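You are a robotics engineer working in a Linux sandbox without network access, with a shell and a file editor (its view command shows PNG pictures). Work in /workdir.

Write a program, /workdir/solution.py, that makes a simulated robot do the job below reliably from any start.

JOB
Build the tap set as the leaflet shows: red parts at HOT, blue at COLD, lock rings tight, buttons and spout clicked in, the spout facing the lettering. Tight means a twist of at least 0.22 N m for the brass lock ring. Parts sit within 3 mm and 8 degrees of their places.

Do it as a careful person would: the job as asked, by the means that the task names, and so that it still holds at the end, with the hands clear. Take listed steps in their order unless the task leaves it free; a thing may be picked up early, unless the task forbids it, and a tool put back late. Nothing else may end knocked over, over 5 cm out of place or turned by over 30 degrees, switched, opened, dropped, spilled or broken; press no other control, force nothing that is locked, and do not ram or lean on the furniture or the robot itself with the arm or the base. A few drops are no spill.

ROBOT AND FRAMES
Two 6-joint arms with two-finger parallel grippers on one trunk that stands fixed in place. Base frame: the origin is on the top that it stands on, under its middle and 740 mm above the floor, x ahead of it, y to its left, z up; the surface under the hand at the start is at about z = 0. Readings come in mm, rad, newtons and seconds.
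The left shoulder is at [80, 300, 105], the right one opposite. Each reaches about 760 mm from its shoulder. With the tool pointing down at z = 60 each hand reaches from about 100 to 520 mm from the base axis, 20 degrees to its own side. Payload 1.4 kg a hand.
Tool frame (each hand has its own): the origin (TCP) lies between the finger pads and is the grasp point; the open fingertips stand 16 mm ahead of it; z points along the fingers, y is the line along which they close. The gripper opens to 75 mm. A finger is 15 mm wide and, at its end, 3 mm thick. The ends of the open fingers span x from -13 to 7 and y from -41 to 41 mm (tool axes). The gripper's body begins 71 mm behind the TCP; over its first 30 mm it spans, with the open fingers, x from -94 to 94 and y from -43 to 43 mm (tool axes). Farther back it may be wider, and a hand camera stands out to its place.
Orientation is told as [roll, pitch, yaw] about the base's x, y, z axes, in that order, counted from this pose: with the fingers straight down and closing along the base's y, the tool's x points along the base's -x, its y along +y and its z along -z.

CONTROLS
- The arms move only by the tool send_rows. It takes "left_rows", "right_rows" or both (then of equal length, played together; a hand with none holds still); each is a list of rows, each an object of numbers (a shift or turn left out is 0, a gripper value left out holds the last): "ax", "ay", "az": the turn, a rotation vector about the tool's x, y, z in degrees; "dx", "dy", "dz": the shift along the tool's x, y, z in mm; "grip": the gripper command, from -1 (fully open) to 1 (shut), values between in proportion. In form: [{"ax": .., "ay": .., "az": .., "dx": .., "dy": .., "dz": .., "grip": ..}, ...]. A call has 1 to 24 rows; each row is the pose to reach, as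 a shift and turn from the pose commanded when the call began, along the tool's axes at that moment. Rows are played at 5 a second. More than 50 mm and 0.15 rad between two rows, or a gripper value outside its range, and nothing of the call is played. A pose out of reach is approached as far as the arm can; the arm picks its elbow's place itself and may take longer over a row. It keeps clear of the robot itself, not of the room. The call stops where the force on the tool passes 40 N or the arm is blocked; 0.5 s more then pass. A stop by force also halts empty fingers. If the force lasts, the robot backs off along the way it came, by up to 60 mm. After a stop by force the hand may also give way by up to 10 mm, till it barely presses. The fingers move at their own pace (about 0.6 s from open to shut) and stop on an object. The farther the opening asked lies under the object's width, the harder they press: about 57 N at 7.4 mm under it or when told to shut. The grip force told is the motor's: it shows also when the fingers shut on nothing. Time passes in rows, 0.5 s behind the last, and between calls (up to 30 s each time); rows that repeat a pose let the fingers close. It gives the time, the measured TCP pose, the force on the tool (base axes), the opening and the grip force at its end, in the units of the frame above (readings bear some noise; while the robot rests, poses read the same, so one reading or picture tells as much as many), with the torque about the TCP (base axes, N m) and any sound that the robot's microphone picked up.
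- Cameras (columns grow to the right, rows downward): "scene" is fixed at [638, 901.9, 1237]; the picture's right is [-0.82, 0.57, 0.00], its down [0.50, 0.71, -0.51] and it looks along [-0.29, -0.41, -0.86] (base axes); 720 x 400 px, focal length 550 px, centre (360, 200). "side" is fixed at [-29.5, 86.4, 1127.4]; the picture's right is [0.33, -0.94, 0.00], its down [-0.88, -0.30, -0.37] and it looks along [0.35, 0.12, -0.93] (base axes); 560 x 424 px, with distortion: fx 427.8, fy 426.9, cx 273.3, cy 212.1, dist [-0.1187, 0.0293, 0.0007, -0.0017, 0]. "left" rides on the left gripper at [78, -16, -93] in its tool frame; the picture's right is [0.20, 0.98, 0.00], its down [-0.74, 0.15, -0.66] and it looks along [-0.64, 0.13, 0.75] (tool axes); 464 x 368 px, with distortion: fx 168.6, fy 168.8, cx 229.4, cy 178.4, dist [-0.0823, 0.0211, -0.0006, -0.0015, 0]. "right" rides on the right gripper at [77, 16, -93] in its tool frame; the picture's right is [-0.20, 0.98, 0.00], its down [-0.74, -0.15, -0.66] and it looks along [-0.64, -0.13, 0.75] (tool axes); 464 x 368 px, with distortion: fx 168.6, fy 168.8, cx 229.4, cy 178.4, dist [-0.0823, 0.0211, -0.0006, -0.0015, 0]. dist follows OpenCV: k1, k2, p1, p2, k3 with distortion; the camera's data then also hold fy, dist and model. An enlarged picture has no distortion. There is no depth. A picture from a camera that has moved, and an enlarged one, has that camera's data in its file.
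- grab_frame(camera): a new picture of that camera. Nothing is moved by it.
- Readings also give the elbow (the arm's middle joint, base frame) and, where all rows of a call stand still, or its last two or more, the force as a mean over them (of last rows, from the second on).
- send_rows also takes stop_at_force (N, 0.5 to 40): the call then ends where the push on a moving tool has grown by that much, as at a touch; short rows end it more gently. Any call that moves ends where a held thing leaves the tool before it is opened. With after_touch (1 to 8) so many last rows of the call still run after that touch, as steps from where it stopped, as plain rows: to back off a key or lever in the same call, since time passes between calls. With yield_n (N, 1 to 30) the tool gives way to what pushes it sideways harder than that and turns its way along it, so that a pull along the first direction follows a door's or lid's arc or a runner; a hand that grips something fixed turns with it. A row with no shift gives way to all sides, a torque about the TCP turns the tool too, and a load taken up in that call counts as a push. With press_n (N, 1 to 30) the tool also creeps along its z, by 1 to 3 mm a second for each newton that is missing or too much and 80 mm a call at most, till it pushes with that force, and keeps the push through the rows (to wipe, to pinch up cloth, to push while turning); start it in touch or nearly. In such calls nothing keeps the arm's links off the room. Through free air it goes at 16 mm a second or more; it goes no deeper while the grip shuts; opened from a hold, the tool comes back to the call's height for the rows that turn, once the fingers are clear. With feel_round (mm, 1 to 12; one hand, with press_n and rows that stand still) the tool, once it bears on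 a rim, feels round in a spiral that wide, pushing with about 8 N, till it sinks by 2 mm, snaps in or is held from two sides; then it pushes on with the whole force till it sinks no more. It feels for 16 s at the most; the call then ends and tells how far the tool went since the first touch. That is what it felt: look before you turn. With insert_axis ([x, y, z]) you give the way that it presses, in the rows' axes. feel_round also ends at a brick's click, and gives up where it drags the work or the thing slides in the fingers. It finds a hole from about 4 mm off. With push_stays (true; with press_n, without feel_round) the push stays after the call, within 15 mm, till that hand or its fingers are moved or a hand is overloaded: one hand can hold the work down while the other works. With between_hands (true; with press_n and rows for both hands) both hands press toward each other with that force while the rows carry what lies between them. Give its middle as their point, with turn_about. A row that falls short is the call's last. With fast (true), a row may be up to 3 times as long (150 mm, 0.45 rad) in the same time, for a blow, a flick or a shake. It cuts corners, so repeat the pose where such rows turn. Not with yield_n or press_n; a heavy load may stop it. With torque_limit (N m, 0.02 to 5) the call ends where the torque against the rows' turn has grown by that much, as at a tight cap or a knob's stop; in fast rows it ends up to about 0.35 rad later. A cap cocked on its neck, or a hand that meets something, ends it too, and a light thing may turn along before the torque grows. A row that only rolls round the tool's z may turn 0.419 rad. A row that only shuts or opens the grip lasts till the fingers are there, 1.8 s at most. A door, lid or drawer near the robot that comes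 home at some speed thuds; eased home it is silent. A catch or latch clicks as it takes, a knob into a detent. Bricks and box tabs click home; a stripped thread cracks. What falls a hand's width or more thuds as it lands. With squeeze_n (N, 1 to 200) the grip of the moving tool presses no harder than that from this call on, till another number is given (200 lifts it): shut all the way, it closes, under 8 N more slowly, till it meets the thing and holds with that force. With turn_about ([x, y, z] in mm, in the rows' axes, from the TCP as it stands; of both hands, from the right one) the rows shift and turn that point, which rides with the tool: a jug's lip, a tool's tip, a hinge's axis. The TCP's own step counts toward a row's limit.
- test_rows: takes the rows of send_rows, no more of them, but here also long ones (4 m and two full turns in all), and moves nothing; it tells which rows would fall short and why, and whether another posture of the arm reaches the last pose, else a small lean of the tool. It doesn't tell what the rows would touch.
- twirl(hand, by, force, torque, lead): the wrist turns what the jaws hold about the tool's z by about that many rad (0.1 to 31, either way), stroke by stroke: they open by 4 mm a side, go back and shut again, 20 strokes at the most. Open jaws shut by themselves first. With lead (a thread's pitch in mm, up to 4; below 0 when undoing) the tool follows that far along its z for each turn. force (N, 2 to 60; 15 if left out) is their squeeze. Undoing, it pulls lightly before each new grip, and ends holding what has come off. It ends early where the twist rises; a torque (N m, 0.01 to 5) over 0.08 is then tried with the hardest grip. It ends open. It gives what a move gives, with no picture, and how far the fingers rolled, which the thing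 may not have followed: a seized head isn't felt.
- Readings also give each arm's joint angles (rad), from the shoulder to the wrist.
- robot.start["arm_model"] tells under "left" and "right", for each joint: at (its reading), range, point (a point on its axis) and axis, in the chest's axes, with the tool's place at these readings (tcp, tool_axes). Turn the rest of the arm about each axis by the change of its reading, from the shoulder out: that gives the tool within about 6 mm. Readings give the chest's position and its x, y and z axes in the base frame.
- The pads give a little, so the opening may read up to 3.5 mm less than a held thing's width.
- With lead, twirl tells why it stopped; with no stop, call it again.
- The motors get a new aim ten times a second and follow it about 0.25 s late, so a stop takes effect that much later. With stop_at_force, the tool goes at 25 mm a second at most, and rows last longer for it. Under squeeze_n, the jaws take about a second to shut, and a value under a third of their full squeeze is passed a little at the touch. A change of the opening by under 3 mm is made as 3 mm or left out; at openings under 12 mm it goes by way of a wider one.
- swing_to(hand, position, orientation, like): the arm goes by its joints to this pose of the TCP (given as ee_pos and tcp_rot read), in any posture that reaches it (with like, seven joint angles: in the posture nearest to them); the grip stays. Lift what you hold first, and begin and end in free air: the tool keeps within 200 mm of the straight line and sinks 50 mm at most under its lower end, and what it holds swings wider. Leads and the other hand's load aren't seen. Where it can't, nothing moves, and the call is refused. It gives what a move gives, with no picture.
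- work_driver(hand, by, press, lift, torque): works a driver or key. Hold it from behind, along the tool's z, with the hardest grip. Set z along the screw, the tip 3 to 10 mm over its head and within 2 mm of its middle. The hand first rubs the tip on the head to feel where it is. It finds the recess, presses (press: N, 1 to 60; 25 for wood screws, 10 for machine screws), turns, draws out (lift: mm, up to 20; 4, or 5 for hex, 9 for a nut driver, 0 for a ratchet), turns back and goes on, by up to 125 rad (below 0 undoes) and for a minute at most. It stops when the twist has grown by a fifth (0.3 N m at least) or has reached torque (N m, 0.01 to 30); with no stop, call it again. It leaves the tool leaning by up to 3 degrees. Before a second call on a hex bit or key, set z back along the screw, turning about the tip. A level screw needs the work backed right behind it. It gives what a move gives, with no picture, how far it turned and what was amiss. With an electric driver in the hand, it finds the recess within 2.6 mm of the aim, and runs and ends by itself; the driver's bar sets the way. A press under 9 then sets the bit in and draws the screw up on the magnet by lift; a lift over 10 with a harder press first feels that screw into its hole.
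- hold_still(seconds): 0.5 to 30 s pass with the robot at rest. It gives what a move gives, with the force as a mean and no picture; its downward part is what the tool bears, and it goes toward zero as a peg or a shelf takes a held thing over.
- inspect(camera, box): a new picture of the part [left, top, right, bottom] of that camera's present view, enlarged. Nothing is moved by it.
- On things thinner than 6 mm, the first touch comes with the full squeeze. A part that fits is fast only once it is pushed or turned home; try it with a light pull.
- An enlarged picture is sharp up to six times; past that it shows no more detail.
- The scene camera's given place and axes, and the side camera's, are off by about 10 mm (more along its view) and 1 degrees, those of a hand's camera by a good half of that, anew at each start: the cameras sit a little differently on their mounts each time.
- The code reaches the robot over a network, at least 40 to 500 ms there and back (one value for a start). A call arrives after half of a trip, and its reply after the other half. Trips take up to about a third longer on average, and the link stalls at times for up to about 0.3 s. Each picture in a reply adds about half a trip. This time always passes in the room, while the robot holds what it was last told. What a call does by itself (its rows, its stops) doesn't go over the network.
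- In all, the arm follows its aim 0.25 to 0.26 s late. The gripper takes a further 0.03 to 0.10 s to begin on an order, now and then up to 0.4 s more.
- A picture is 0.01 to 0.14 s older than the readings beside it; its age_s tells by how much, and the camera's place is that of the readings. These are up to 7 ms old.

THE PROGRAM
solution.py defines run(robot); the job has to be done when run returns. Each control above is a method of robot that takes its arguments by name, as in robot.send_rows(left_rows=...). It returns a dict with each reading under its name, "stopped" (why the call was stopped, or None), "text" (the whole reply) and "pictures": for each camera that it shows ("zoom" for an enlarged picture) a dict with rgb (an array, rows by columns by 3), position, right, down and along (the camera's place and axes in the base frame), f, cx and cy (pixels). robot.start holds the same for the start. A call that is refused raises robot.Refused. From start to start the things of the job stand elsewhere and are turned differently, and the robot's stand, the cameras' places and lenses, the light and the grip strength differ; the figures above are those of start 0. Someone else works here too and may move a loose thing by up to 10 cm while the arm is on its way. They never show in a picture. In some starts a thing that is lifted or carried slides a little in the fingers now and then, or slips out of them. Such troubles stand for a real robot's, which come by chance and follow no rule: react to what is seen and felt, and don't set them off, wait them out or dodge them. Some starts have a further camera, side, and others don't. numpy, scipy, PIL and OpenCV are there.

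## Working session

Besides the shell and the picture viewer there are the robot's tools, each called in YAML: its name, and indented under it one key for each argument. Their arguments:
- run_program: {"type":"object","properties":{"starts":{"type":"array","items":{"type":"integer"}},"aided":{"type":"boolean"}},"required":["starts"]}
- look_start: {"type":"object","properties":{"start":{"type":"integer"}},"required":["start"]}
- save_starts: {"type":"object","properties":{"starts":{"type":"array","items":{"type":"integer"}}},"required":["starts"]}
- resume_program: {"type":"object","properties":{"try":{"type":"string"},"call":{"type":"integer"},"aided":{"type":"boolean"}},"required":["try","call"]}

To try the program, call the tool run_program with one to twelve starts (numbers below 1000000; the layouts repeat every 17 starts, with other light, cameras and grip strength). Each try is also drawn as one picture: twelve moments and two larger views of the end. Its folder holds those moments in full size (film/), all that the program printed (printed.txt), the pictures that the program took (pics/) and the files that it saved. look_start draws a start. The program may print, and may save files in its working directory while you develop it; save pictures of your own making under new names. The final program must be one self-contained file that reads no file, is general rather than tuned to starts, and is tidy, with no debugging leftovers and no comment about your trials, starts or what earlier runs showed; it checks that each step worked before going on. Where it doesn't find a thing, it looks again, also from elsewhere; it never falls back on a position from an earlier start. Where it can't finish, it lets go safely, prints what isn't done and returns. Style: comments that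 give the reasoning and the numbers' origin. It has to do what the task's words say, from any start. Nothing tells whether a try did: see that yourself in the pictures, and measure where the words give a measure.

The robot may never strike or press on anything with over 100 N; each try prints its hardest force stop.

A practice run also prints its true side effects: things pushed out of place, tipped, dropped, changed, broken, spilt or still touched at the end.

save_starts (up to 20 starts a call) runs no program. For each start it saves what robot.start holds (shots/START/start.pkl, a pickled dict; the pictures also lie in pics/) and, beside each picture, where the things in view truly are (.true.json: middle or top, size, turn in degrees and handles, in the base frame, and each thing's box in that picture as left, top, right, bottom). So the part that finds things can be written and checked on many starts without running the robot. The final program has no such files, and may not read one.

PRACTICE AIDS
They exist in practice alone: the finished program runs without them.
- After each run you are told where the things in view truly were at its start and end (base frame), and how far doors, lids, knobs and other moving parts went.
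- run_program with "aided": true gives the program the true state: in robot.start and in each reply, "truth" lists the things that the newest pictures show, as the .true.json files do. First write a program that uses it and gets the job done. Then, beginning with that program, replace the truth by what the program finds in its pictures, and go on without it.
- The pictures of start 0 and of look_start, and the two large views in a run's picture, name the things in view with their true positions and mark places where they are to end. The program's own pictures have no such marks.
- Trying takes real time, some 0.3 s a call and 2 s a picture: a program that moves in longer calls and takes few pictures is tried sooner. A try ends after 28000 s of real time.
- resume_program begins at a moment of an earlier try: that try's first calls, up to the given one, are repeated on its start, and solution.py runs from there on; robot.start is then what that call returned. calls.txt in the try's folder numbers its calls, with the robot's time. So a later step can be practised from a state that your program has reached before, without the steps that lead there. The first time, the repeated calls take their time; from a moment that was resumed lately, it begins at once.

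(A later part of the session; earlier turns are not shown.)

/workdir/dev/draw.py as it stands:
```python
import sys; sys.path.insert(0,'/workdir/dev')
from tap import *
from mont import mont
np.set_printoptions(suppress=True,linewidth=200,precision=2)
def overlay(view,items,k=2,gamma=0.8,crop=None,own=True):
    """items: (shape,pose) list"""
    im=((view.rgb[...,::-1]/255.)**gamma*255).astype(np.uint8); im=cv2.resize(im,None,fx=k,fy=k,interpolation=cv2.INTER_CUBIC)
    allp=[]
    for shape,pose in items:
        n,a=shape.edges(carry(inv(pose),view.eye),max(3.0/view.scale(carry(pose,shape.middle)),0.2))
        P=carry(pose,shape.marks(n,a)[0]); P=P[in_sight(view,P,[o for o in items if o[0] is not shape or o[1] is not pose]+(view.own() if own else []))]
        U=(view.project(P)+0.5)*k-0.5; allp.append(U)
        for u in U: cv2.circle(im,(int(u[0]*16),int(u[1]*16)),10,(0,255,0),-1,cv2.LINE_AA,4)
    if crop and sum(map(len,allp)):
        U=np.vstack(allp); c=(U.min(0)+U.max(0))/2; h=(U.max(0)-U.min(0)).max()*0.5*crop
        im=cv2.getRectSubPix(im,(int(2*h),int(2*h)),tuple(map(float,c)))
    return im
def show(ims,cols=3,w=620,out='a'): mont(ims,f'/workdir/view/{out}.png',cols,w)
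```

```bash
cd /workdir; cat src/h_find.py
```

```text
# ----------------------------------------------------------------------------------------------
# Finding things
# ----------------------------------------------------------------------------------------------

COUNTS = {BLOCK: 1, SPOUT: 1, RED_VALVE: 1, BLUE_VALVE: 1, RING: 2, BELL: 2, HANDLE: 2, RED_BUTTON: 1, BLUE_BUTTON: 1, COLLAR: 1}


class Finder(Bench):

    def travel(self, arm, goal, *then):
        """Take the hand, with its load, to a pose; the other arm gets out of the way first. If more poses are to
        follow, it sets out only where the robot allows them. Returns whether it did."""
        self.park(self.other(arm))
        return self.route(arm, goal, *then)

    def park(self, arm):
        if norm(gap(arm.pose, self.parked(arm))[:3]) > 30:
            self.route(arm, self.parked(arm))

    def go_to_look(self, arm, goal):
        """Whether the hand has got to a pose for looking. There are always other such poses to try."""
        try:
            self.travel(arm, goal)
        except Trouble as trouble:
            self.log('NO LOOK', trouble)
            return False
        return True

    def route(self, arm, goal, *then):
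        points = hand_cloud(round(arm.opening))[::3]
        if arm.load:
            points = np.vstack([points, carry(arm.held, cloud(arm.load.shape, arm.load.shape.radius / 4))])
        way = plan_route(arm, goal, self.heights(arm), points, (SPOUT if SPOUT in self.missing() else RED_VALVE).shape.high[2])
        if then and not arm.allows([*way, *then]):
            return False
        arm.sag *= 0.5 ** (norm(gap(arm.pose, goal)[:3]) / 150)      # the sag differs from place to place
        arm.follow(way, 3)
        return True

    # -- the beginning

    def begin(self):
        """Raise the hands, find the deck and the leaflet, and calibrate both arms on the deck."""
        calibration = Calibration(self.arms)
        for arm in self.arms:
            arm.follow(line(arm.pose, shift(z=45) @ arm.pose @ turn('y', -10)), 0)
            for facing, lean in ((0, 30), (-20, 45), (-40, 20)):      # dark things behind the fingers can hide them
                arm.follow(arm.joint_way(arm.pose, arm.around(facing, 230, 230, lean)), 3)
                if calibration.see_fingers(arm):
                    break
            else:
                raise Trouble('the %s camera does not show its fingers' % arm.name)
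        self.find_deck(calibration)
        self.choose(min(self.arms, key=lambda arm: norm(arm.base - calibration.deck[:3, 3])))
        main, helper = self.main, self.other(self.main)
        # These poses spread the joints over the range in which the work is done; the hand stays over the deck.
        for x, y, z, lean, spin, aside in ((-70, 0, 170, 25, 0, 0), (-40, -80, 125, 15, 35, 0), (-50, 80, 125, 15, -35, 10),
                                           (-90, 0, 115, 0, 0, -12), (-20, 0, 150, 30, -30, -15), (-20, 60, 140, 25, 40, 15),
                                           (-60, -60, 110, 8, -20, 15), (-10, 0, 110, 15, 0, 0)):
            point = carry(calibration.deck, [x, y, z])
            self.see_deck(calibration, main, tool_at(point, heading(point - main.base) + spin, lean) @ turn('x', aside))
        self.see_leaflet()
        for arm in (main, helper):
            for _ in range(5):
                self.see_deck(calibration, arm, self.new_posture(calibration, arm))
        self.log('deck', self.deck[:3, 3], heading(self.deck[:3, 0]), *(arm.errors for arm in self.arms))

    def new_posture(self, calibration, arm):
        """A pose that shows the deck well, with the joints as unlike those of the earlier sightings as may be."""
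        poses, seen = self.lookouts(arm, carry(self.deck, grid((45, 45), (130, 65), (0, 1)) + 3 * UP))
        earlier = arm.joints(np.array([arm.first] + [read for owner, read, *_ in calibration.sightings if owner is arm]))
        novelty = norm((arm.joints(poses)[:, None] - earlier) * [1.5, 1, 1, 1, 1, 0.4], axis=-1).min(axis=1)
        return poses[np.argmax(novelty * np.minimum(seen.mean(axis=1), 0.6) ** 2)]

    def find_deck(self, calibration):
        for (facing, reach, z, lean), arm in itertools.product(((0, 230, 230, 30), (-25, 230, 230, 30), (0, 180, 180, 12), (-45, 200, 200, 20)), self.arms):
            arm.follow(arm.joint_way(arm.pose, arm.around(facing, reach, z, lean)), 3)
            view = arm.look()
            # Before the calibration, the camera's place is known to some 10 mm and 3 degrees.
            fits = [Fit(DECK, guess, [view], [10, 10, 10, 3, 3, 3], (5, 4, 3, 2, 1, 0.5, 0.3)) for guess in deck_guesses(view)]
            fits = [fit for fit in fits if fit.quality > 0.6 and fit.pose[0, 0] > 0]      # the lettering is on the near side
            arm.follow(arm.joint_way(arm.pose, self.parked(arm)), 0)
            if fits:
                calibration.add(view, finest(fits))
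                self.deck = calibration.deck
                return
        raise Trouble('the deck is not found')

    def see_deck(self, calibration, arm, pose):
        """Add a sighting of the deck from this pose, each half of it in a picture of its own."""
        if arm.room(pose) < 3 or not self.go_to_look(arm, pose):
            return
        points = cloud(DECK, 10.0)
        halves = [carry(self.deck, points[side * points[:, 1] > -10]) for side in (1, -1)]
        views = [arm.zoom(box_round(arm.lens(), half)) for half in halves if arm.lens().inside(arm.lens().project(half)).any()]
        if views:
            # An arm's first sighting may be off by 4 degrees of its wrist, so it begins with a search.
            guess = self.deck
            if not any(sighting[0] is arm for sighting in calibration.sightings):
                offsets = grid((48, 3), (48, 3), (0, 1)) @ views[0].pose[:3, :3].T
                guess = shift(*offsets[sum(edge_scores(DECK, guess, offsets, view, 4.0, view.own()) for view in views).argmax()]) @ guess
            fit = Fit(DECK, guess, views, [5, 5, 5, 2, 2, 2], (4, 2, 1, 0.5, 0.3, 0.2))
            self.note('deck', Thing(Kind('deck', DECK, 0), self.deck), views[0], fit)
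            if fit.quality > GOOD_FIT:
                calibration.add(views[0], fit)
                self.deck = calibration.deck
                self.hot_side += sum(lettering(view, fit.pose) for view in views)

    def see_leaflet(self):
        arm, covers = self.main, []
        for turned in (20, -20, 0, 40, -40):
            facing = heading(self.deck[:3, 3] - arm.base) * arm.side + turned
            arm.follow(arm.joint_way(arm.pose, arm.around(facing, 250, 220, 25)), 3)
            covers.append(self.cover(arm.look()))
            if len(covers) > 1:
                pose, contrast = find_leaflet(covers, self.deck)
                self.log('leaflet', pose[:3, 3], heading(pose[:3, 0]), contrast)
                if contrast > 0.15:
                    break
        self.things.append(Thing(LEAFLET, pose))

    # -- the search

    def cover(self, view, without=None):
        return Cover(view, self.standing(without) + view.own()[:1] + [limb for arm in self.arms for limb in arm.limbs(arm.pose)])

    def missing(self):
        return [kind for kind, count in COUNTS.items() if sum(thing.kind is kind for thing in self.things) < count]

    def search(self, looks, fallen=False, near=None):
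        """Look round till nothing is missing, each time from where most is seen of what is least known. A thing
        that was lost is first looked for near its last place; if it has fallen, it may lie any way up, and also
        on the deck or the block."""
        spots = grid((700, 30), (900, 30), (0, 1))
        spots = spots[self.within_reach(spots)]
        spots = np.vstack([spots + 8 * UP, spots + 120 * UP])
        wanted = (spots[:, 2] < 50) * (1.0 if near is None else 0.02 + closeness(spots, near, 90))
        for _ in range(looks):
            if not self.missing():
                break
            choices = [(arm, *self.lookouts(arm, spots)) for arm in self.arms]
            gains = [seen @ wanted * (1.0 if arm is self.main else 0.7) for arm, _, seen in choices]
            k = int(gains[1].max() > gains[0].max())
            arm, poses, seen = choices[k]
            if self.go_to_look(arm, poses[gains[k].argmax()]):
                wanted *= 1 - 0.8 * seen[gains[k].argmax()]
                for place in self.scan(arm, fallen):
                    wanted += 0.3 * closeness(spots, place, 45)
        self.lost = [thing for thing in self.lost if thing.kind in self.missing()]

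    def lookouts(self, arm, spots):
        """Many safe poses for looking, and for each how well it shows each spot, from 0 to 1."""
        heights = self.heights(arm)
        # The helping arm is not swung outward, where the table ends. Unseen things may stand 140 mm high.
        poses = arm.around(*RANDOM.uniform([-70, 130, 150, 5, -110], [110 if arm is self.main else 5, 420, 300, 45, 110], (1000, 5)).T)
        poses = poses[arm.room(poses) > 6]
        hands = carry(poses, hand_cloud(75)[::3])
        poses = poses[np.min(hands[..., 2] - np.maximum(heights.at(hands, 24) + 25, 155), axis=1) > 0]
        cameras = poses @ arm.mount
        x, y, z = np.moveaxis(carry(inv(cameras), spots), -1, 0)
        far = np.sqrt(x * x + y * y + z * z)
        seen = (np.abs(x) < 1.1 * z) & (y < -0.03 * z) & (y > -0.85 * z)      # the half of the picture that is free of the fingers
        seen = seen * np.clip((620 - far) / 250, 0, 1) * np.clip((cameras[:, 2, 3:] / far - 0.42) / 0.3, 0, 1)
        return poses, seen * heights.shows(cameras[:, :3, 3], spots)

    def scan(self, arm, fallen):
        """Look closely at all that is neither known nor bare in this arm's view. Returns the places of coloured
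        patches that remain unexplained."""
        view, riddles = arm.look(), []
        self.note('scan', view, None, None)
        if BLOCK in self.missing():
            self.see_block(arm, view)
        for holder in [thing for thing in self.things if thing.kind is BLOCK and SPOUT in self.missing()]:
            self.see_standing(arm, view, holder.pose)
        for level in (0.0, DECK_HEIGHT, BLOCK.shape.high[2]) if fallen else (0.0,):
            ground, bare = self.bare(view, level)
            odd = oddities(view, bare) * bare if bare.sum() > 100 else np.zeros(1)
            for _ in range(20):
                strength = cv2.GaussianBlur(odd, (0, 0), 3.0)
                if strength.max() < 0.2 or not self.missing():
                    break
                at = np.unravel_index(strength.argmax(), strength.shape)
                if self.identify(arm, view, unit(ground[at] - view.eye), level, fallen):
                    odd *= self.bare(view, level)[1]
                elif np.abs(tones(view)[at][0]) > 0.3:
                    riddles.append(ground[at])
                odd *= norm(ground - ground[at], axis=-1) > 28
        return riddles

    def bare(self, view, level):
        """Each pixel's place at this level, and whether nothing but a surface there is expected in it."""
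        pixels = np.moveaxis(np.indices(view.size[::-1])[::-1], 0, -1).astype(float)
        ground = view.at_height(pixels, level)
        steep = (norm(ground - view.eye, axis=-1) < 2.3 * (view.eye[2] - level)) & (pixels[..., 1] < view.centre[1] + 25)
        flat = np.abs(Heights(self.standing()).at(ground, 2) - level) < 3
        return ground, steep & flat & self.within_reach(ground) & self.cover(view).shows(ground, pixels)

    def see_block(self, arm, wide):
        places, widths = blobs(wide, coloured(wide, WOOD) & self.bare(wide, 0.0)[1], 20.0)
        if len(widths) and widths.max() > 70:
            place = places[widths.argmax()]
            view = arm.zoom(box_round(wide, place + grid((115, 115), (115, 115), (0, 1)), 0))
            self.accept(view, [(BLOCK, find_resting(BLOCK, BLOCK.rests[0], view, unit(place - view.eye), 0.0, self.near(place), 42.0))], 0.0)

    def see_standing(self, arm, wide, holder):
        others = self.near(holder[:3, 3])
        fit = find_standing(holder, wide, others)
        self.log('standing', fit.quality)
        if fit.quality > 0.25 and wide.inside(wide.project(carry(fit.pose, SPOUT.shape.middle))):
            view = zoom_on(arm, SPOUT.shape, fit.pose, 20)
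            self.accept(view, [(SPOUT, find_standing(holder, view, others))], HOLE_FLOOR)

    def see_lying(self, arm, wide, ray):
        if SPOUT not in self.missing():
            return False
        heights = Heights(self.standing())
        poses, score = find_spout(self.cover(wide), heights, spouts_on(wide, ray))
        self.log('spout score', score)
        if score < 0.4 or not wide.inside(wide.project(carry(poses[0], SPOUT.shape.middle))):
            return False
        view = zoom_on(arm, SPOUT.shape, poses[0], 15)
        return self.accept(view, [(SPOUT, refit_spout(self.cover(view), heights, poses[0], self.near(poses[0, :3, 3])))], 0.0)

    def near(self, place, without=None):
        return [(shape, pose) for shape, pose in self.standing(without) if norm(carry(pose, shape.middle) - place) < shape.radius + 150]

    def identify(self, arm, wide, ray, level, fallen):
        """Find out which of the missing things lies on this ray, if any."""
        place = wide.on_ray(ray, level + 15)
        view, others = arm.zoom(box_round(wide, place + grid((45, 45), (45, 45), (30, 30)), 0)), self.near(place)
        self.note('seed', view, (ray, level, [k.name for k in self.missing()]), None)
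        close = np.zeros(view.size[::-1], np.uint8)
        cv2.circle(close, view.project(place).astype(int), int(42 * view.scale(place)), 1, -1)
        shown = {m for m in (RED, BLUE, BRASS, GOLD, CHROME) if np.sum(coloured(view, m) * close) > 15 * view.scale(place) ** 2}
        kinds = [kind for kind in self.missing() if kind is not SPOUT and shown >= set(kind.shape.materials)]
        fits = [(kind, find_resting(kind, rest, view, ray, level, others)) for kind in kinds for rest in kind.rests[:None if fallen else 1]]
        return self.accept(view, fits, level, fallen) or self.see_lying(arm, wide, ray)

    def accept(self, view, fits, level, fallen=False):
        """Add the best of these (kind, fit) to the known things, if both its edges and its colours are right.
        It has to fit better if much of it is hidden, or if it is large and lies free, as chance edges then do more."""
        for kind, fit in sorted(fits, key=lambda pair: -pair[1].quality):
            share, colours = appearance(view, kind.shape, fit.pose, self.near(fit.pose[:3, 3]) + view.own())
            self.note('try', Thing(kind, fit.pose), view, fit, colours, share)
            if fit.quality > GOOD_FIT + 0.13 * (kind in (SPOUT, BLOCK) and not level or share < 0.7) and colours > 0.3 and share > 0.4:
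                self.things.append(Thing(kind, kind.seen_resting(fit.pose, view.eye, level), fallen))
                self.log('FOUND', kind.name, self.things[-1].middle)
                return True
        return False

    def search_anew(self, thing):
        """Look for a part, any way up, round its last place. The block may have been moved together with a spout
        that stood in it."""
        gone = [thing] + [other for other in self.things if other.kind is BLOCK and thing.kind is SPOUT]
        self.things, self.busy = [other for other in self.things if other not in gone], None
        self.lost += gone
        self.search(8, True, thing.middle)

    def loose(self, kind, seat):
        """The part of this kind to be fitted next: the one nearest to its seat."""
        for looks, fallen in ((0, False), (8, False), (8, True)):
            self.search(looks, fallen)
            found = [thing for thing in self.things if thing.kind is kind and not thing.fitted]
            if found:
                return min(found, key=lambda thing: norm(thing.middle - seat[:3, 3]))
        raise Trouble('no loose %s is found' % kind.name)

    def note(self, *values): pass

    def log(self, *values): pass


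def closeness(spots, place, reach):
    return np.exp(-0.5 * (norm(spots[:, :2] - place[:2], axis=1) / reach) ** 2)


def oddities(view, bare):
    """From 0 to 1, how much each pixel differs from the bare surface round it. Chrome shows by its
    highlights only, and shadows, which are darker but keep their tint, do not count."""
    levels = tones(view) - np.median(tones(view)[bare], axis=0)
    levels[~bare] = 0
    around = cv2.medianBlur(np.clip(levels[..., 2] * 80 + 128, 0, 255).astype(np.uint8), 51) / 80 - 1.6
    odd = np.maximum(np.hypot(levels[..., 0], 1.5 * levels[..., 1]) - 0.15, levels[..., 2] - around - 0.12)
    return np.clip(odd / 0.2, 0, 1).astype(np.float32)
```

```bash
cd /workdir; cat src/i_work.py
```

```text
# ----------------------------------------------------------------------------------------------
# Taking parts and setting them down
# ----------------------------------------------------------------------------------------------

FULL_GRIP = 200


class Picker(Finder):

    def pinpoint(self, arm, thing, span=14):
        """A thing's pose as this arm's camera sees it from close by. Moves are aimed at this pose, so the
        calibration's remaining errors drop out."""
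        view, others = zoom_on(arm, thing.shape, thing.pose, span), self.near(thing.middle, thing)
        about = shift(*thing.middle)
        upright = abs(thing.pose[2, 2]) > 0.99
        yaws = {0: [0], 90: np.arange(-40, 45, 10)}.get(thing.kind.period if upright else 360, [-8, -4, 0, 4, 8])
        guesses = about @ turn('z', yaws) @ inv(about) @ thing.pose
        # Far out and close to the foot, the calibration misses heights by 6 mm. A standing part is held upright
        # in the fit: seen from above, its top and its foot would else be taken for one another.
        slack = [3, 3, 1.5, 0.3, 0.3, 5] if upright and thing.kind is not SPOUT else [3, 3, 3, 3, 3, 5]
        fit = finest(best_fit(thing.shape, shift(z=z) @ guesses, grid((span, 1), (span, 1), (0, 1)), view, slack, others=others) for z in (0, -6, 6))
        if thing.kind is SPOUT and fit.quality < 0.65:      # it may lean at any angle
            second = refit_spout(self.cover(view, thing), Heights(self.standing(thing)), thing.pose, others)
            fit = finest([fit, Fit(SPOUT.shape, second.pose, [view], [3] * 6, others=others)])
        elif thing.kind is not SPOUT and thing.fallen:      # from afar, one way up may pass for another
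            second = finest(find_resting(thing.kind, rest, view, unit(thing.middle - view.eye), thing.level, others) for rest in thing.kind.rests)
            fit = second if second.quality > fit.quality + 0.02 else fit
        self.note('seen', thing, view, fit)
        if fit.quality < GOOD_FIT:
            raise Trouble('the %s is not where it was' % thing.kind.name)
        return fit.pose

    def look_in_hand(self, arm):
        """Measure how the part sits in the fingers: it may have slid along the pads or turned between them. The
        pads leave it little freedom in the other ways, except that the spout's round tube can roll."""
        thing = arm.load
        if not holds(arm):
            raise Trouble('the %s is not in the fingers' % thing.kind.name)
        view = zoom_on(arm, thing.shape, arm.pose @ arm.held, 8)
        spread = [4, 1, 4, 6, 8, 6] if thing.kind is SPOUT else [3, 0.7, 3, 1.2, 4, 0.7 if thing.kind in VALVES else 3]
        fit = likeliest_fit(thing.shape, view.hand @ arm.held, view.hand @ shift(z=TIP / 2), np.array(spread), view, self.near(view.hand[:3, 3]))
        self.note('held', thing, view, fit)
        arm.held = inv(view.hand) @ fit.pose

    def go_over(self, arm, thing, tool, opening):
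        """Bring the open fingers to the doorstep of this pose at a thing, if the robot allows the pose. It counts
        as failed till the work there is done."""
        self.busy = arm, thing
        self.failed_grips.append((arm, tool))
        self.log('grip', arm.name, thing.kind.name, thing.middle, 'lean', angle(tool[:3, 2], -UP), 'opening', opening)
        arm.set_grip(opening)
        self.log('spare', arm.spare(arm.motors(tool), opening))
        return self.travel(arm, backed(arm, tool, HOVER), arm.inward(tool))

    def go_in(self, arm, goal):
        """From its doorstep, go to a pose among things."""
        arm.settle(backed(arm, goal, HOVER - 10), 1.5, 2)
        arm.reach(goal)
        self.log('in', gap(goal, arm.pose))
        if norm(gap(arm.pose, goal)[:3]) > 4:
            raise Trouble('the fingers met something on their way')

    def sight(self, arm, thing, tool):
        """Look at a thing from the doorstep of this pose of the tool, which is given in the thing's frame. Returns
        its pose as seen, or None if it lies so differently that the plan needs thinking over."""
        before, seen = thing.pose, self.pinpoint(arm, thing)
        thing.pose = shift(z=thing.level) @ thing.kind.grounded(seen)      # a picture tells heights worst
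        change = gap(before @ tool, thing.pose @ tool)
        if norm(change[:3]) > 9 or norm(change[3:]) > 7:
            self.failed_grips.pop()
            return None
        return seen if arm.allows([backed(arm, seen @ tool, HOVER - 10), seen @ tool]) else None

    def close_on(self, arm, thing, seen, number):
        """From close by, go to a grip on a thing at the pose where it was seen, and shut the fingers."""
        before, after, _, width, _ = (values[number] for values in thing.kind.grips)
        self.go_in(arm, seen @ before)
        arm.held = step(gap(arm.pose, seen @ before) * [1, 0, 1, 0, 1, 0]) @ inv(after)      # the pads centre the part and set it square
        arm.set_grip(0, squeeze_n=FULL_GRIP)
        if not width - 4 < arm.opening < width + 2.5:      # the pads give by up to 3.5 mm
            raise Trouble('the fingers shut to %.0f mm on the %s' % (arm.opening, thing.kind.name))
        arm.load = thing
        self.failed_grips.pop()

    def take(self, arm, thing, number):
        """Take a part and lift it. False if the grip needs thinking over."""
        grip, opening = thing.kind.grips.before[number], thing.kind.grips.openings[number]
        seen = self.sight(arm, thing, grip) if self.go_over(arm, thing, thing.pose @ grip, opening) else None
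        if seen is None:
            return False
        self.close_on(arm, thing, seen, number)
        self.lift(arm)
        self.look_in_hand(arm)
        return True

    def lift(self, arm):
        """Raise the part in the fingers. One that reaches under the deck is first slid out; one on a seat or in
        the block, which no short slide frees, rises straight till it is free."""
        heights, points = self.heights(arm), carry(arm.pose @ arm.held, cloud(arm.load.shape, arm.load.shape.radius / 15))
        buried = -heights.clearance(np.eye(4), points, 2)
        if buried > 12:
            slides = shift(*grid((24, 3), (24, 3), (0, 1)).T) @ shift(z=2)
            free = (heights.clearance(slides, points, 6) > -8) & (heights.clearance(slides @ arm.pose, hand_cloud(round(arm.opening)), 2) > -3)
            free &= arm.room(slides @ arm.pose) > 2
            if free.any():
                arm.glide(line(arm.pose, min(slides[free], key=norm) @ arm.pose, 4.0))
            elif buried > LIFT - 8:
                arm.glide(line(arm.pose, shift(z=buried + 8 - LIFT) @ arm.pose, 7.0))
        arm.glide(line(arm.pose, raised(arm, arm.pose), 7.0))

    def let_go(self, arm, back, opening=0.0):
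        """Open the fingers with no strain left in the arm, and draw them back."""
        arm.glide([arm.pose])
        if arm.load:
            arm.load.pose, arm.load = arm.pose @ arm.held, None
        arm.set_grip(max(opening_for(arm.opening), opening))
        arm.glide(line(arm.pose, backed(arm, arm.pose, back), 9.0))

    def set_down(self, arm, pose):
        """Set the part in the fingers on the table. The table is felt for, since its height is known to 4 mm only."""
        thing = arm.load
        self.travel(arm, shift(z=LIFT) @ pose @ inv(arm.held))
        self.look_in_hand(arm)
        arm.reach(shift(z=8) @ pose @ inv(arm.held), 2.0)
        self.lower(arm, pose, -8.0, 3.0)
        self.let_go(arm, HOVER)
        thing.pose = thing.kind.grounded(thing.pose)

    def lower(self, arm, frame, bottom, stride=6.0):
        """Lower the part in the fingers over the frame, a stride at a time, which presses with some 4 N at
        most. Returns its height over the frame when it has reached the bottom or stopped sinking."""
        height = height_over(frame, arm)
        while height > bottom + 0.7:
            before = height
            arm.glide(shift(z=np.linspace(height, max(height - stride, bottom), 3)[1:]) @ frame @ inv(arm.held), push=[0, 1.5])
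            height = height_over(frame, arm)
            if before - height < 0.8:
                break
        return height

    def put_aside(self, arm):
        """Set the part in the fingers down at a free place, or else back where it was taken."""
        thing, back = arm.load, arm.load.pose
        if self.heights(arm).clearance(arm.pose @ arm.held, cloud(thing.shape, thing.shape.radius / 15), 2) < 15:
            self.lift(arm)
        self.look_in_hand(arm)
        poses = self.free_places(thing, self.heights(arm))
        cost, _, pose = self.resting_place(arm, thing, inv(arm.held)[None], np.zeros(1), poses, self.prospects(thing, poses, (), ()))
        self.set_down(arm, pose if np.isfinite(cost) else back)

    def push_out(self, thing, arm, opening, tool, way, slide):
        """Slide a part as best_push has planned it."""
        behind = inv(thing.pose) @ tool
        seen = self.sight(arm, thing, behind) if self.go_over(arm, thing, tool, opening) else None
        if seen is not None:
            tool = shift(*(seen @ behind)[:3, 3] - tool[:3, 3]) @ tool
            self.go_in(arm, tool)
            arm.glide([*line(tool, shift(*way) @ tool, 3.0), shift(*way - 2 * unit(way)) @ tool])
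            self.log('pushed', gap(shift(*way) @ tool, arm.pose))
            thing.pose = shift(*slide) @ thing.pose
            arm.glide(line(arm.pose, backed(arm, arm.pose, HOVER), 9.0))

    def fetch(self, kind, y):
        """Get a part of this kind into the main hand with a grip that can fit it. A part that lies too far,
        on its side or hemmed in is first moved, by either hand, to where it lies better."""
        for _ in range(12):
            thing = self.loose(kind, self.deck @ shift(y=y))
            cost, number = self.direct_grip(thing, y)
            toppled = kind is not SPOUT and thing.pose[2, 2] < 0.95
            cost += 150 * toppled      # a hand that leans far fits a part less surely
            # An easy grip costs some 30. A move has its own risks, so it has to save a good deal.
            detour, arm, other_number, pose = (self.way_up if toppled else self.better_place)(thing, y) if cost > 100 else (np.inf,) * 4
            least = min(cost, detour + 50)
            push = self.best_push(thing) if least > (1000 if toppled else 170) else (np.inf,)
            self.log('costs', cost, detour, push[0])
            if push[0] < least:
                self.log('push', push[2], push[5], angle(push[3][:3, 2], -UP))
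                self.push_out(thing, *push[1:])
            elif detour + 50 < cost:
                self.log('move to', pose[:3, 3], angle(pose[:3, 2], UP))
                if self.take(arm, thing, other_number):
                    self.set_down(arm, pose)
                    if toppled and pose[2, 2] < 0.999:      # it falls or rolls to some rest
                        self.search_anew(thing)
                    self.park(self.other(self.main))
            elif number is None:
                self.busy = self.main, thing
                raise Trouble('neither hand can take the %s where it lies' % kind.name)
            elif self.take(self.main, thing, number):
                return thing
        raise Trouble('no grip on the %s lets it be fitted' % kind.name)


def holds(arm):
    return arm.opening > arm.load.kind.grips.widths.min() - 4


def height_over(frame, arm):
    return (arm.pose @ arm.held)[2, 3] - frame[2, 3]
```

```bash
cd /workdir; cat src/j_fit.py
```

```text
# ----------------------------------------------------------------------------------------------
# Fitting
# ----------------------------------------------------------------------------------------------

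TIGHT, RING_TIGHT = 0.22, 4.5      # N m, as the job asks; mm of a tight ring over the deck
PATIENCE = 4000      # s after which a step that has failed is not tried again; the job takes a third of that


def well_down(kind, place):
    """Whether a part with this pose in a seat's frame has entered that seat."""
    return norm(place[:2, 3]) < 4 and place[2, 3] < kind.home + kind.proud and place[2, 2] > 0.99


def nearest_home(kind, place):
    """The right pose nearest to this one, both in a seat's frame, and whether the part counts as there. The
    limits are the job's 3 mm and 8 degrees, less about twice the error of the measurement."""
    homes = shift(z=RING_TIGHT if kind is RING else kind.home) @ kind.turns[:1 if kind is SPOUT else None]
    errors = gap(homes, place)
    best = norm(errors[:, 3:], axis=1).argmin()
    return homes[best], norm(errors[best, :2]) < 2.5 and errors[best, 2] < 2.2 and norm(errors[best, 3:5 + bool(kind.period)]) < 6


class Fitter(Picker):

    # -- looking

    def look_at_seat(self, y):
        """A seat's frame as the main arm's camera sees it, from the deck and what is fitted there: close round the
        seat, or else farther along. The picture tells the tilt less well than the calibration does; where it
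        tells little at all, that alone is used."""
        arm, seat = self.main, self.deck @ shift(y=y)
        for span in (45, 135):
            here = [thing for thing in self.things if thing.fitted and abs(gap(seat, thing.pose)[1]) < span]
            shape = sum((thing.shape.moved(inv(seat) @ thing.pose) for thing in here), DECK.moved(shift(y=-y)))
            points = carry(seat, [*grid((58, 14.5), (span, 15), (0, 1)), (0, 0, 68)])
            if arm.lens().inside(arm.lens().project(points)).mean() > 0.2:
                view = arm.zoom(box_round(arm.lens(), points, 2))
                others = [(thing.shape, arm.pose @ arm.held if thing is arm.load else thing.pose) for thing in self.things if thing not in here]
                fit = Fit(shape, seat, [view], [2, 2, 1.5, 0.06, 0.06, 0.4], (2.5, 1.5, 0.8, 0.4, 0.2), others)
                self.note('seat', Thing(Kind('seat', shape, 0), seat), view, fit)
                if fit.quality > GOOD_FIT and norm(gap(seat, fit.pose)[:3]) < 6:
                    return fit.pose
        return seat

    def step_back(self, kind, y):
        """Take the main camera to a place near a seat from which it shows, at a slant, what may be on it."""
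        arm, seat = self.main, self.deck @ shift(y=y)
        top = kind.home + kind.shape.high[2] + 3
        poses, seen = self.lookouts(arm, carry(seat, [(-40, 0, 3), (0, -40, 3), (0, 40, 3), (0, 0, max(top, 72)), (0, 0, max(top, 72) + 10)]))
        ways = (poses @ arm.mount)[:, :3, 3] - seat[:3, 3]
        self.travel(arm, poses[np.argmax(seen.mean(axis=1) ** 2 * np.minimum(angle(ways, UP), 35) / norm(ways, axis=1))])

    def look_on_seat(self, thing, frame, rise, spin):
        """The pose, in a seat's frame, of a part that may stand there up to 'rise' mm higher than it should, and up
        to 'spin' degrees turned from how it was last; None if it is not seen. The fit is held to the seat's
        axis, which makes the height and the turn the more exact."""
        arm, kind = self.main, thing.kind
        deepest = LOOSE_SPOUT if kind is SPOUT and not self.link.clicked else shift(z=RING_TIGHT if kind is RING else kind.home)
        turned = frame @ turn('z', heading((inv(frame) @ thing.pose)[:3, 0]))
        guesses = turned @ turn('z', grid((spin * bool(kind.period), 5))[:, 0]) @ deepest
        view = zoom_on(arm, kind.shape, np.concatenate([guesses, shift(z=rise) @ guesses]), 6)
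        others = [(DECK, frame @ shift(y=-gap(self.deck, frame)[1]))] + [(other.shape, other.pose) for other in self.things if other.fitted]
        if kind is SPOUT:      # it may be cocked any way about the seat's rim
            fit = likeliest_fit(kind.shape, shift(z=rise / 8) @ turned @ deepest, turned @ shift(z=8), np.array([0.5, 0.5, rise / 4, 2.5, 2.5, spin / 2]), view, others)
        else:
            fit = best_fit(kind.shape, guesses, np.outer(np.arange(-2, rise), UP), view, [0.3, 0.3, 2, 1.5, 1.5, 5], others=others, tries=3)
        self.note('on', Thing(kind, turned @ deepest), view, fit)
        place = inv(frame) @ fit.pose
        # The spout's outline is like nothing else; the round parts are told from what is under them by their colour.
        right = kind is SPOUT or appearance(view, kind.shape, fit.pose, others + view.own())[1] > 0.3
        return place if right and fit.quality > GOOD_FIT and place[2, 3] > deepest[2, 3] - 4 else None

    def confirm(self, thing, y):
        """Check that a part that has been let go sits at its place. One picture may mislead, so a fault is
        believed only if it shows from two more places."""
        seat = self.deck @ shift(y=y)
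        for again in range(3):
            if again or thing.kind is SPOUT:      # the spout is too large to be seen from right over it
                self.step_back(thing.kind, y)
            place = self.look_on_seat(thing, self.look_at_seat(y), 8, 8)
            if place is not None:
                home, there = nearest_home(thing.kind, place)
                self.log('confirm', gap(home, place))
                thing.pose, thing.fitted = seat @ (home if there else place), there
                if there:
                    return
        raise Trouble('the %s does not sit at its place' % thing.kind.name)

    # -- putting on

    def insert(self, y):
        """Bring the part in the main hand onto its seat. Returns the frame of the seat, turned as the part is."""
        arm, kind = self.main, self.main.load.kind
        bottom = kind.home + (2 if kind is SPOUT else -2)      # the spout must not click in yet
        for radius in (2.0, 3.5, 2.0, 3.0):
            costs = self.seat_costs(kind, y, inv(arm.held)[None], self.heights(arm))[0]
            if not np.isfinite(costs.min()):
                raise Trouble('the %s sits too badly in the fingers to be fitted' % kind.name)
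            turned = kind.turns[costs.argmin()]
            over = self.deck @ shift(y=y, z=kind.over) @ turned @ inv(arm.held)
            if norm(gap(arm.pose, over)[:3]) > 15:
                self.travel(arm, over)
            arm.settle(over, 1.5, 2)
            self.look_in_hand(arm)
            frame, height = self.look_at_seat(y) @ turned, kind.over - 7
            # The chamfers lead a part in from 1.5 mm off. Where it stands on a rim instead, the soft arm cannot rub
            # it across, so it is raised and tried at six spots round about; the handle's square is also turned a little.
            ways = turn('z', RANDOM.uniform(0, 60) + np.array([0, 120, 240, 60, 180, 300]))[:, :3, 0]
            for spot in [frame, *frame @ shift(*radius * ways.T) @ turn('z', (kind is HANDLE) * 2 * radius * ways[:, 0])]:
                arm.reach(shift(z=height + 3) @ spot @ inv(arm.held), 0.6)
                height = self.lower(arm, spot, bottom)
                self.log('low', gap(frame, arm.pose @ arm.held), gap(frame, spot)[:2])
                if height < kind.home + kind.proud:
                    return frame
            arm.glide(line(arm.pose, shift(z=kind.over - height) @ arm.pose, 7.0))
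        raise Trouble('the %s does not go onto its seat' % kind.name)

    def press(self, tool, frame, forces):
        """From this pose of the tool, push the part in the fingers straight down its seat, harder and harder till
        it clicks, and let go."""
        arm = self.main
        for force in forces:
            if not self.link.clicked:
                arm.glide([tool] * 2, push=[force - 2, force], point=frame[:3, 3])
                self.log('press', force, self.link.readings[arm.name + '_ft_force'], gap(frame, arm.pose @ arm.held))
        self.let_go(arm, HOVER, seat_opening(arm.load.kind))
        if not self.link.clicked:
            raise Trouble('it has not clicked in')

    def tighten(self, ring, y):
        """Screw a ring down in strokes about its own axis, then draw it tight by the wrist's torque."""
        arm, seat = self.main, self.deck @ shift(y=y)
        facings = heading(seat[:3, 3] - arm.base) + np.arange(112, -113, -8)      # clockwise from above
        tools = tool_at(np.tile(carry(seat, [0, 0, RING.home + 2 + TIP]), (len(facings), 1)), facings)
        deepest = shift(z=RING_TIGHT - RING.home) @ tools
        heights, points = self.heights(arm, ring), hand_cloud(50)
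        # A spout that stands in the block may leave the hand little room; then short strokes are the better.
        spare = sum(heights.clearance(deepest, points[points[:, 2] < -30], margin) > margin - 2 for margin in (2, 6, 10, 14))
        spare *= (arm.room(deepest) > 4) & (heights.clearance(deepest, points, 2) > 0)
        strokes = [np.arange(first, first + count) for count in range(4, 18) for first in range(len(spare) - count + 1)]
        stroke = max(strokes, key=lambda run: spare[run].min() ** 2 * (len(run) - 1.5 - 0.1 * abs(run.mean() - len(spare) // 2)))
        self.log('stroke', facings[stroke[[0, -1]]], spare[stroke].min())
        if not spare[stroke].min():
            raise Trouble('there is no room to turn the lock ring')
        arm.set_grip(50)
        self.travel(arm, shift(z=HOVER) @ tools[stroke[len(stroke) // 2]])
        seen = self.look_at_seat(y)
        arm.reach(shift(z=20) @ seen @ inv(seat) @ tools[stroke[len(stroke) // 2]], 1.5)
        tools, seat, turned = shift(*seen[:3, 3] - seat[:3, 3]) @ tools[stroke], seen, 0.0
        arm.reach(tools[len(tools) // 2], 1.5)
        for _ in range(int(6 * 360 / (8 * len(tools) - 8))):      # the thread has a little over three turns
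            sunk = shift(z=-min(turned / 360 * 1.5, RING.home - RING_TIGHT))      # its pitch is 1.5 mm
            about = shift(*seat[:3, 3])
            back = wrap(heading(-tools[0, :3, 0]) - heading(-arm.pose[:3, 0]))
            arm.follow(about @ turn('z', np.linspace(-back, 0, int(abs(back) / 8) + 2)[1:]) @ inv(about) @ sunk @ tools[0], 0)
            arm.reach(sunk @ tools[0], 1.5)
            arm.set_grip(0, squeeze_n=22)      # with this squeeze the pads slip before the thread is strained
            try:
                arm.glide(sunk @ tools[1:], push=2.0, torque_limit=0.2)
                turned += 8 * len(tools) - 8
                self.log('stroke', turned, self.link.readings[arm.name + '_torque'], arm.opening)
            except Stopped:
                self.log('stroke stopped', turned, self.link.readings[arm.name + '_torque'])
                arm.set_grip(50)
                arm.reach(sunk @ tools[len(tools) // 3], 1.0)
                if self.draw_tight(sunk @ tools[len(tools) // 3]):
                    return arm.reach(shift(z=25) @ arm.pose, 2.0)
            arm.set_grip(50)
        raise Trouble('the lock ring does not get tight')

    def draw_tight(self, tool):
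        """With the full grip, turn on by small steps till the twist is twice what is asked for, which leaves
        room for the wrist's friction of up to 0.1 N m in the reading."""
        arm, tight = self.main, False
        arm.set_grip(0, squeeze_n=FULL_GRIP)
        for degrees in np.arange(2, 31, 2):
            arm.glide([tool @ turn('z', degrees)])
            twist = self.link.readings[arm.name + '_torque'][2]
            self.log('tight', degrees, twist)
            tight = twist > 2 * TIGHT
            if tight:
                break
        arm.glide([arm.pose])
        arm.set_grip(50)
        return tight

    def turn_home(self, spout):
        """Take the spout, which stands loosely in its seat, from above, and turn it to the lettering in as many
        grips as that takes. Only then is it pushed home, since it no longer swivels once it has clicked."""
        arm = self.main
        for left in range(7, -1, -1):
            yaw = heading((inv(self.deck) @ spout.pose)[:3, 0])
            spout.pose = self.deck @ turn('z', yaw) @ LOOSE_SPOUT
            number, end = self.turning_grip(spout, yaw)
            if not self.go_over(arm, spout, spout.pose @ SPOUT.grips.before[number], SPOUT.grips.openings[number]):
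                continue
            frame = self.look_at_seat(0.0)
            place = self.look_on_seat(spout, frame, 8, 20)
            if place is None:
                raise Trouble('the spout is not seen on its seat')
            if abs(wrap(heading(place[:3, 0]) - yaw)) > 10:      # it has swivelled, so the grip needs thinking over
                spout.pose = frame @ place
                continue
            self.close_on(arm, spout, frame @ place, number)
            # It clicks in only if it is upright within a degree or so.
            turns = np.linspace(yaw + wrap(heading(place[:3, 0]) - yaw), end, int(abs(yaw - end) / 5) + 2)
            cocked = norm(gap(turn('z', turns[0]) @ LOOSE_SPOUT, place)[2:5]) > 3      # then its turn is seen less well
            self.log('turn spout', yaw, turns[0], end, gap(turn('z', turns[0]) @ LOOSE_SPOUT, place), SPOUT.grips.after[number, :3, 3])
            tools = frame @ turn('z', turns) @ shift(z=max(place[2, 3], SPOUT.home + 2)) @ inv(arm.held)
            arm.glide([*line(arm.pose, tools[0], 2.5, 1.5), *tools[1:]])
            if end == 0 and not (cocked and left > 4):
                home = frame @ shift(z=SPOUT.home) @ inv(arm.held)
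                arm.reach(shift(z=2) @ home, 0.6)
                return self.press(home, frame, (8, 13, 18, 23, 28, 33))
            self.let_go(arm, HOVER, seat_opening(SPOUT))
        raise Trouble('the spout cannot be turned to the lettering')

    def turning_grip(self, spout, yaw):
        """The number of the grip that turns the spout farthest toward the lettering, and the turn that is left
        then. It is near the spigot's axis, since a push anywhere else would cock the spout."""
        arm, grips = self.main, SPOUT.grips
        numbers, costs = self.best_grips(arm, spout, 0.8 * norm(grips.after[:, :2, 3], axis=1))
        if not len(numbers):
            raise Trouble('the spout cannot be taken on its seat')
        picks = np.unique(np.round(np.geomspace(1, len(numbers), 400)).astype(int) - 1)
        turns = np.linspace(yaw, 0, int(abs(yaw) / 6) + 2)
        tools = self.deck @ turn('z', turns) @ shift(z=SPOUT.home) @ grips.after[numbers[picks], None]
        ways = self.pose_costs(arm, tools.reshape(-1, 4, 4), seat_opening(SPOUT), self.heights(arm, spout), (0, HOVER)).reshape(len(picks), -1)
        steps = np.maximum(np.cumprod(ways < 120, axis=1).sum(axis=1), 1)
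        best = np.argmin(costs[picks] + ways[np.arange(len(picks)), steps - 1].clip(0, 120) + 10 * (len(turns) - steps) + 60 * (steps < len(turns)))
        return numbers[picks[best]], turns[steps[best] - 1]

    # -- the job

    def seated(self, kind, y):
        """The part of this kind that an earlier attempt has left on this seat and that need not come off again."""
        for thing in self.things:
            place = inv(self.deck @ shift(y=y)) @ thing.pose
            if thing.kind is kind and well_down(kind, place):
                good = self.link.clicked if kind in BUTTONS else kind in (RING, SPOUT) or nearest_home(kind, place)[1]
                return thing if good else None

    def fit(self, kind, y):
        thing = self.seated(kind, y)
        if not thing:
            thing, self.link.sounds = self.fetch(kind, y), ''
            frame = self.insert(y)
            if kind in BUTTONS:
                self.press(self.main.pose, frame, (6, 10, 14, 19, 25))
            else:
                self.let_go(self.main, HOVER if kind is SPOUT else 25, seat_opening(kind))
        self.busy = self.main, thing
        if kind is RING:
            self.tighten(thing, y)
        if kind is SPOUT and not self.link.clicked:
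            self.turn_home(thing)
        self.confirm(thing, y)

    def free_hand(self, y):
        """After a mishap: get the hand empty and clear. Returns the part that it was dealing with, if the place
        of that is now in doubt."""
        for arm in self.arms:
            arm.anchor()
        if not self.busy:
            return None
        arm, thing = self.busy
        if arm.load and holds(arm) and not well_down(thing.kind, inv(self.deck @ shift(y=y)) @ arm.pose @ arm.held):
            return self.put_aside(arm)
        if arm.load and not holds(arm):      # it has slipped out, and lies somewhere below
            thing.pose, arm.load = thing.kind.grounded(arm.pose @ arm.held), None
        with contextlib.suppress(Stopped):      # the next route leads on from wherever the hand has got to
            self.let_go(arm, HOVER)
        return thing

    def find_again(self, thing, y):
        """Look for a part on its seat, if it was last near that, and else round its last place."""
        kind, seat = thing.kind, self.deck @ shift(y=y)
        if norm(gap(seat, thing.pose)[:2]) < 40:
            thing.pose = seat @ shift(z=kind.home) @ turn('z', heading((inv(seat) @ thing.pose)[:3, 0]))
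            for _ in range(3):
                self.step_back(kind, y)
                place = self.look_on_seat(thing, self.look_at_seat(y), kind.over - kind.home - 6, 45)
                if place is not None:
                    thing.pose = seat @ place
                    return
        self.search_anew(thing)

    def attempt(self, kind, y):
        self.busy, self.link.sounds = None, ''
        for again in range(8):
            try:
                doubtful = self.free_hand(y) if again else None
                if doubtful:
                    self.find_again(doubtful, y)
                self.log('STEP', kind.name, y)
                return self.fit(kind, y)
            except MISHAPS as trouble:
                print('%s: %s' % (kind.name, trouble))
                self.log('TROUBLE', trouble)
                if self.link.readings['clock'] > PATIENCE:
                    break
        with contextlib.suppress(*MISHAPS):
            self.free_hand(y)
        raise Trouble('the %s is not fitted, nor is any part that comes after it' % kind.name)

    def build(self):
        self.begin()
        self.search(14)
        if not self.hot_side:
            raise Trouble('the lettering is not seen')
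        hot = SEAT_PITCH * np.sign(self.hot_side)
        self.log('hot', self.hot_side)
        self.note('map', None, None, None)
        pairs = [VALVES, (RING, RING), (BELL, BELL), (HANDLE, HANDLE), BUTTONS]
        for kind, y in [step for pair in pairs for step in zip(pair, (hot, -hot))] + [(COLLAR, 0.0), (SPOUT, 0.0)]:
            self.attempt(kind, y)


def run(robot):
    job = Fitter(robot)
    try:
        job.build()
        print('The tap set is built.')
    except MISHAPS as trouble:
        print('Not done: %s.' % trouble)
    if job.main:
        job.go_to_look(job.main, job.parked(job.main))
```

```bash
cd /workdir; cp -r src dev/src_054; for n in 120 125 130; do echo $n $(cat src/*.py | grep -v -E '^\s*self\.(log|note)\(' | awk -v n=$n 'length>n' | wc -l); done; awk 'length>128 && $0 !~ /^ *self\.(log|note)\(/ {print FILENAME":"FNR": "length}' src/*.py | tr '\n' ' '; cat dev/ed.py; grep -n "errors\|\.count\|\.result" dev/devlog.py | head
```

```text
120 120
125 87
130 64
src/a_core.py:323: 137 src/a_core.py:386: 135 src/a_core.py:414: 129 src/b_shapes.py:21: 134 src/b_things.py:5: 129 src/b_things.py:32: 135 src/b_things.py:40: 132 src/b_things.py:43: 134 src/b_things.py:57: 135 src/b_things.py:58: 137 src/b_things.py:114: 140 src/b_things.py:120: 137 src/b_things.py:124: 129 src/b_things.py:128: 154 src/b_things.py:141: 187 src/b_things.py:143: 133 src/b_things.py:145: 140 src/b_things.py:146: 224 src/b_things.py:147: 186 src/b_things.py:148: 173 src/b_things.py:149: 150 src/b_things.py:150: 161 src/b_things.py:152: 132 src/e_room.py:22: 130 src/e_room.py:61: 135 src/e_room.py:122: 142 src/e_room.py:125: 146 src/f_calib.py:71: 133 src/f_search.py:42: 144 src/f_search.py:57: 136 src/f_search.py:120: 129 src/f_search.py:121: 140 src/g_bench.py:69: 144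 src/g_bench.py:90: 141 src/g_bench.py:149: 136 src/g_bench.py:158: 138 src/g_bench.py:168: 134 src/g_bench.py:189: 135 src/g_bench.py:191: 136 src/g_bench.py:224: 136 src/g_bench.py:227: 136 src/g_bench.py:230: 136 src/g_bench.py:233: 142 src/g_bench.py:260: 131 src/g_bench.py:264: 131 src/g_bench.py:267: 134 src/g_bench.py:268: 145 src/h_find.py:5: 129 src/h_find.py:76: 156 src/h_find.py:101: 137 src/h_find.py:125: 129 src/h_find.py:155: 135 src/h_find.py:162: 131 src/h_find.py:203: 141 src/h_find.py:225: 136 src/h_find.py:236: 140 src/h_find.py:245: 135 src/i_work.py:21: 149 src/i_work.py:26: 146 src/i_work.py:41: 145 src/i_work.py:78: 137 src/i_work.py:103: 143 src/i_work.py:148: 133 src/i_work.py:172: 136 src/j_fit.py:20: 130 src/j_fit.py:38: 144 src/j_fit.py:49: 142 src/j_fit.py:62: 140 src/j_fit.py:64: 168 src/j_fit.py:66: 140 src/j_fit.py:141: 129 src/j_fit.py:228: 143 src/j_fit.py:230: 148 def sub(f,a,b,n=1):
    f='/workdir/src/'+f; s=open(f).read(); assert s.count(a)>=1,(f,a); open(f,'w').write(s.replace(a,b) if n==0 else s.replace(a,b,n))
def between(f,a,b,new):
    f='/workdir/src/'+f; s=open(f).read(); i=s.index(a); j=s.index(b,i) if b else len(s); open(f,'w').write(s[:i]+new+s[j:])
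12:        if tag=='map': return pickle.dump((s.deck,[(t.kind.name,t.pose) for t in s.things],[a.errors for a in s.arms]),open('found.pkl','wb'))
66:    for a,e in zip(j.arms,F[2]): a.set_errors(e); a.anchor()
```

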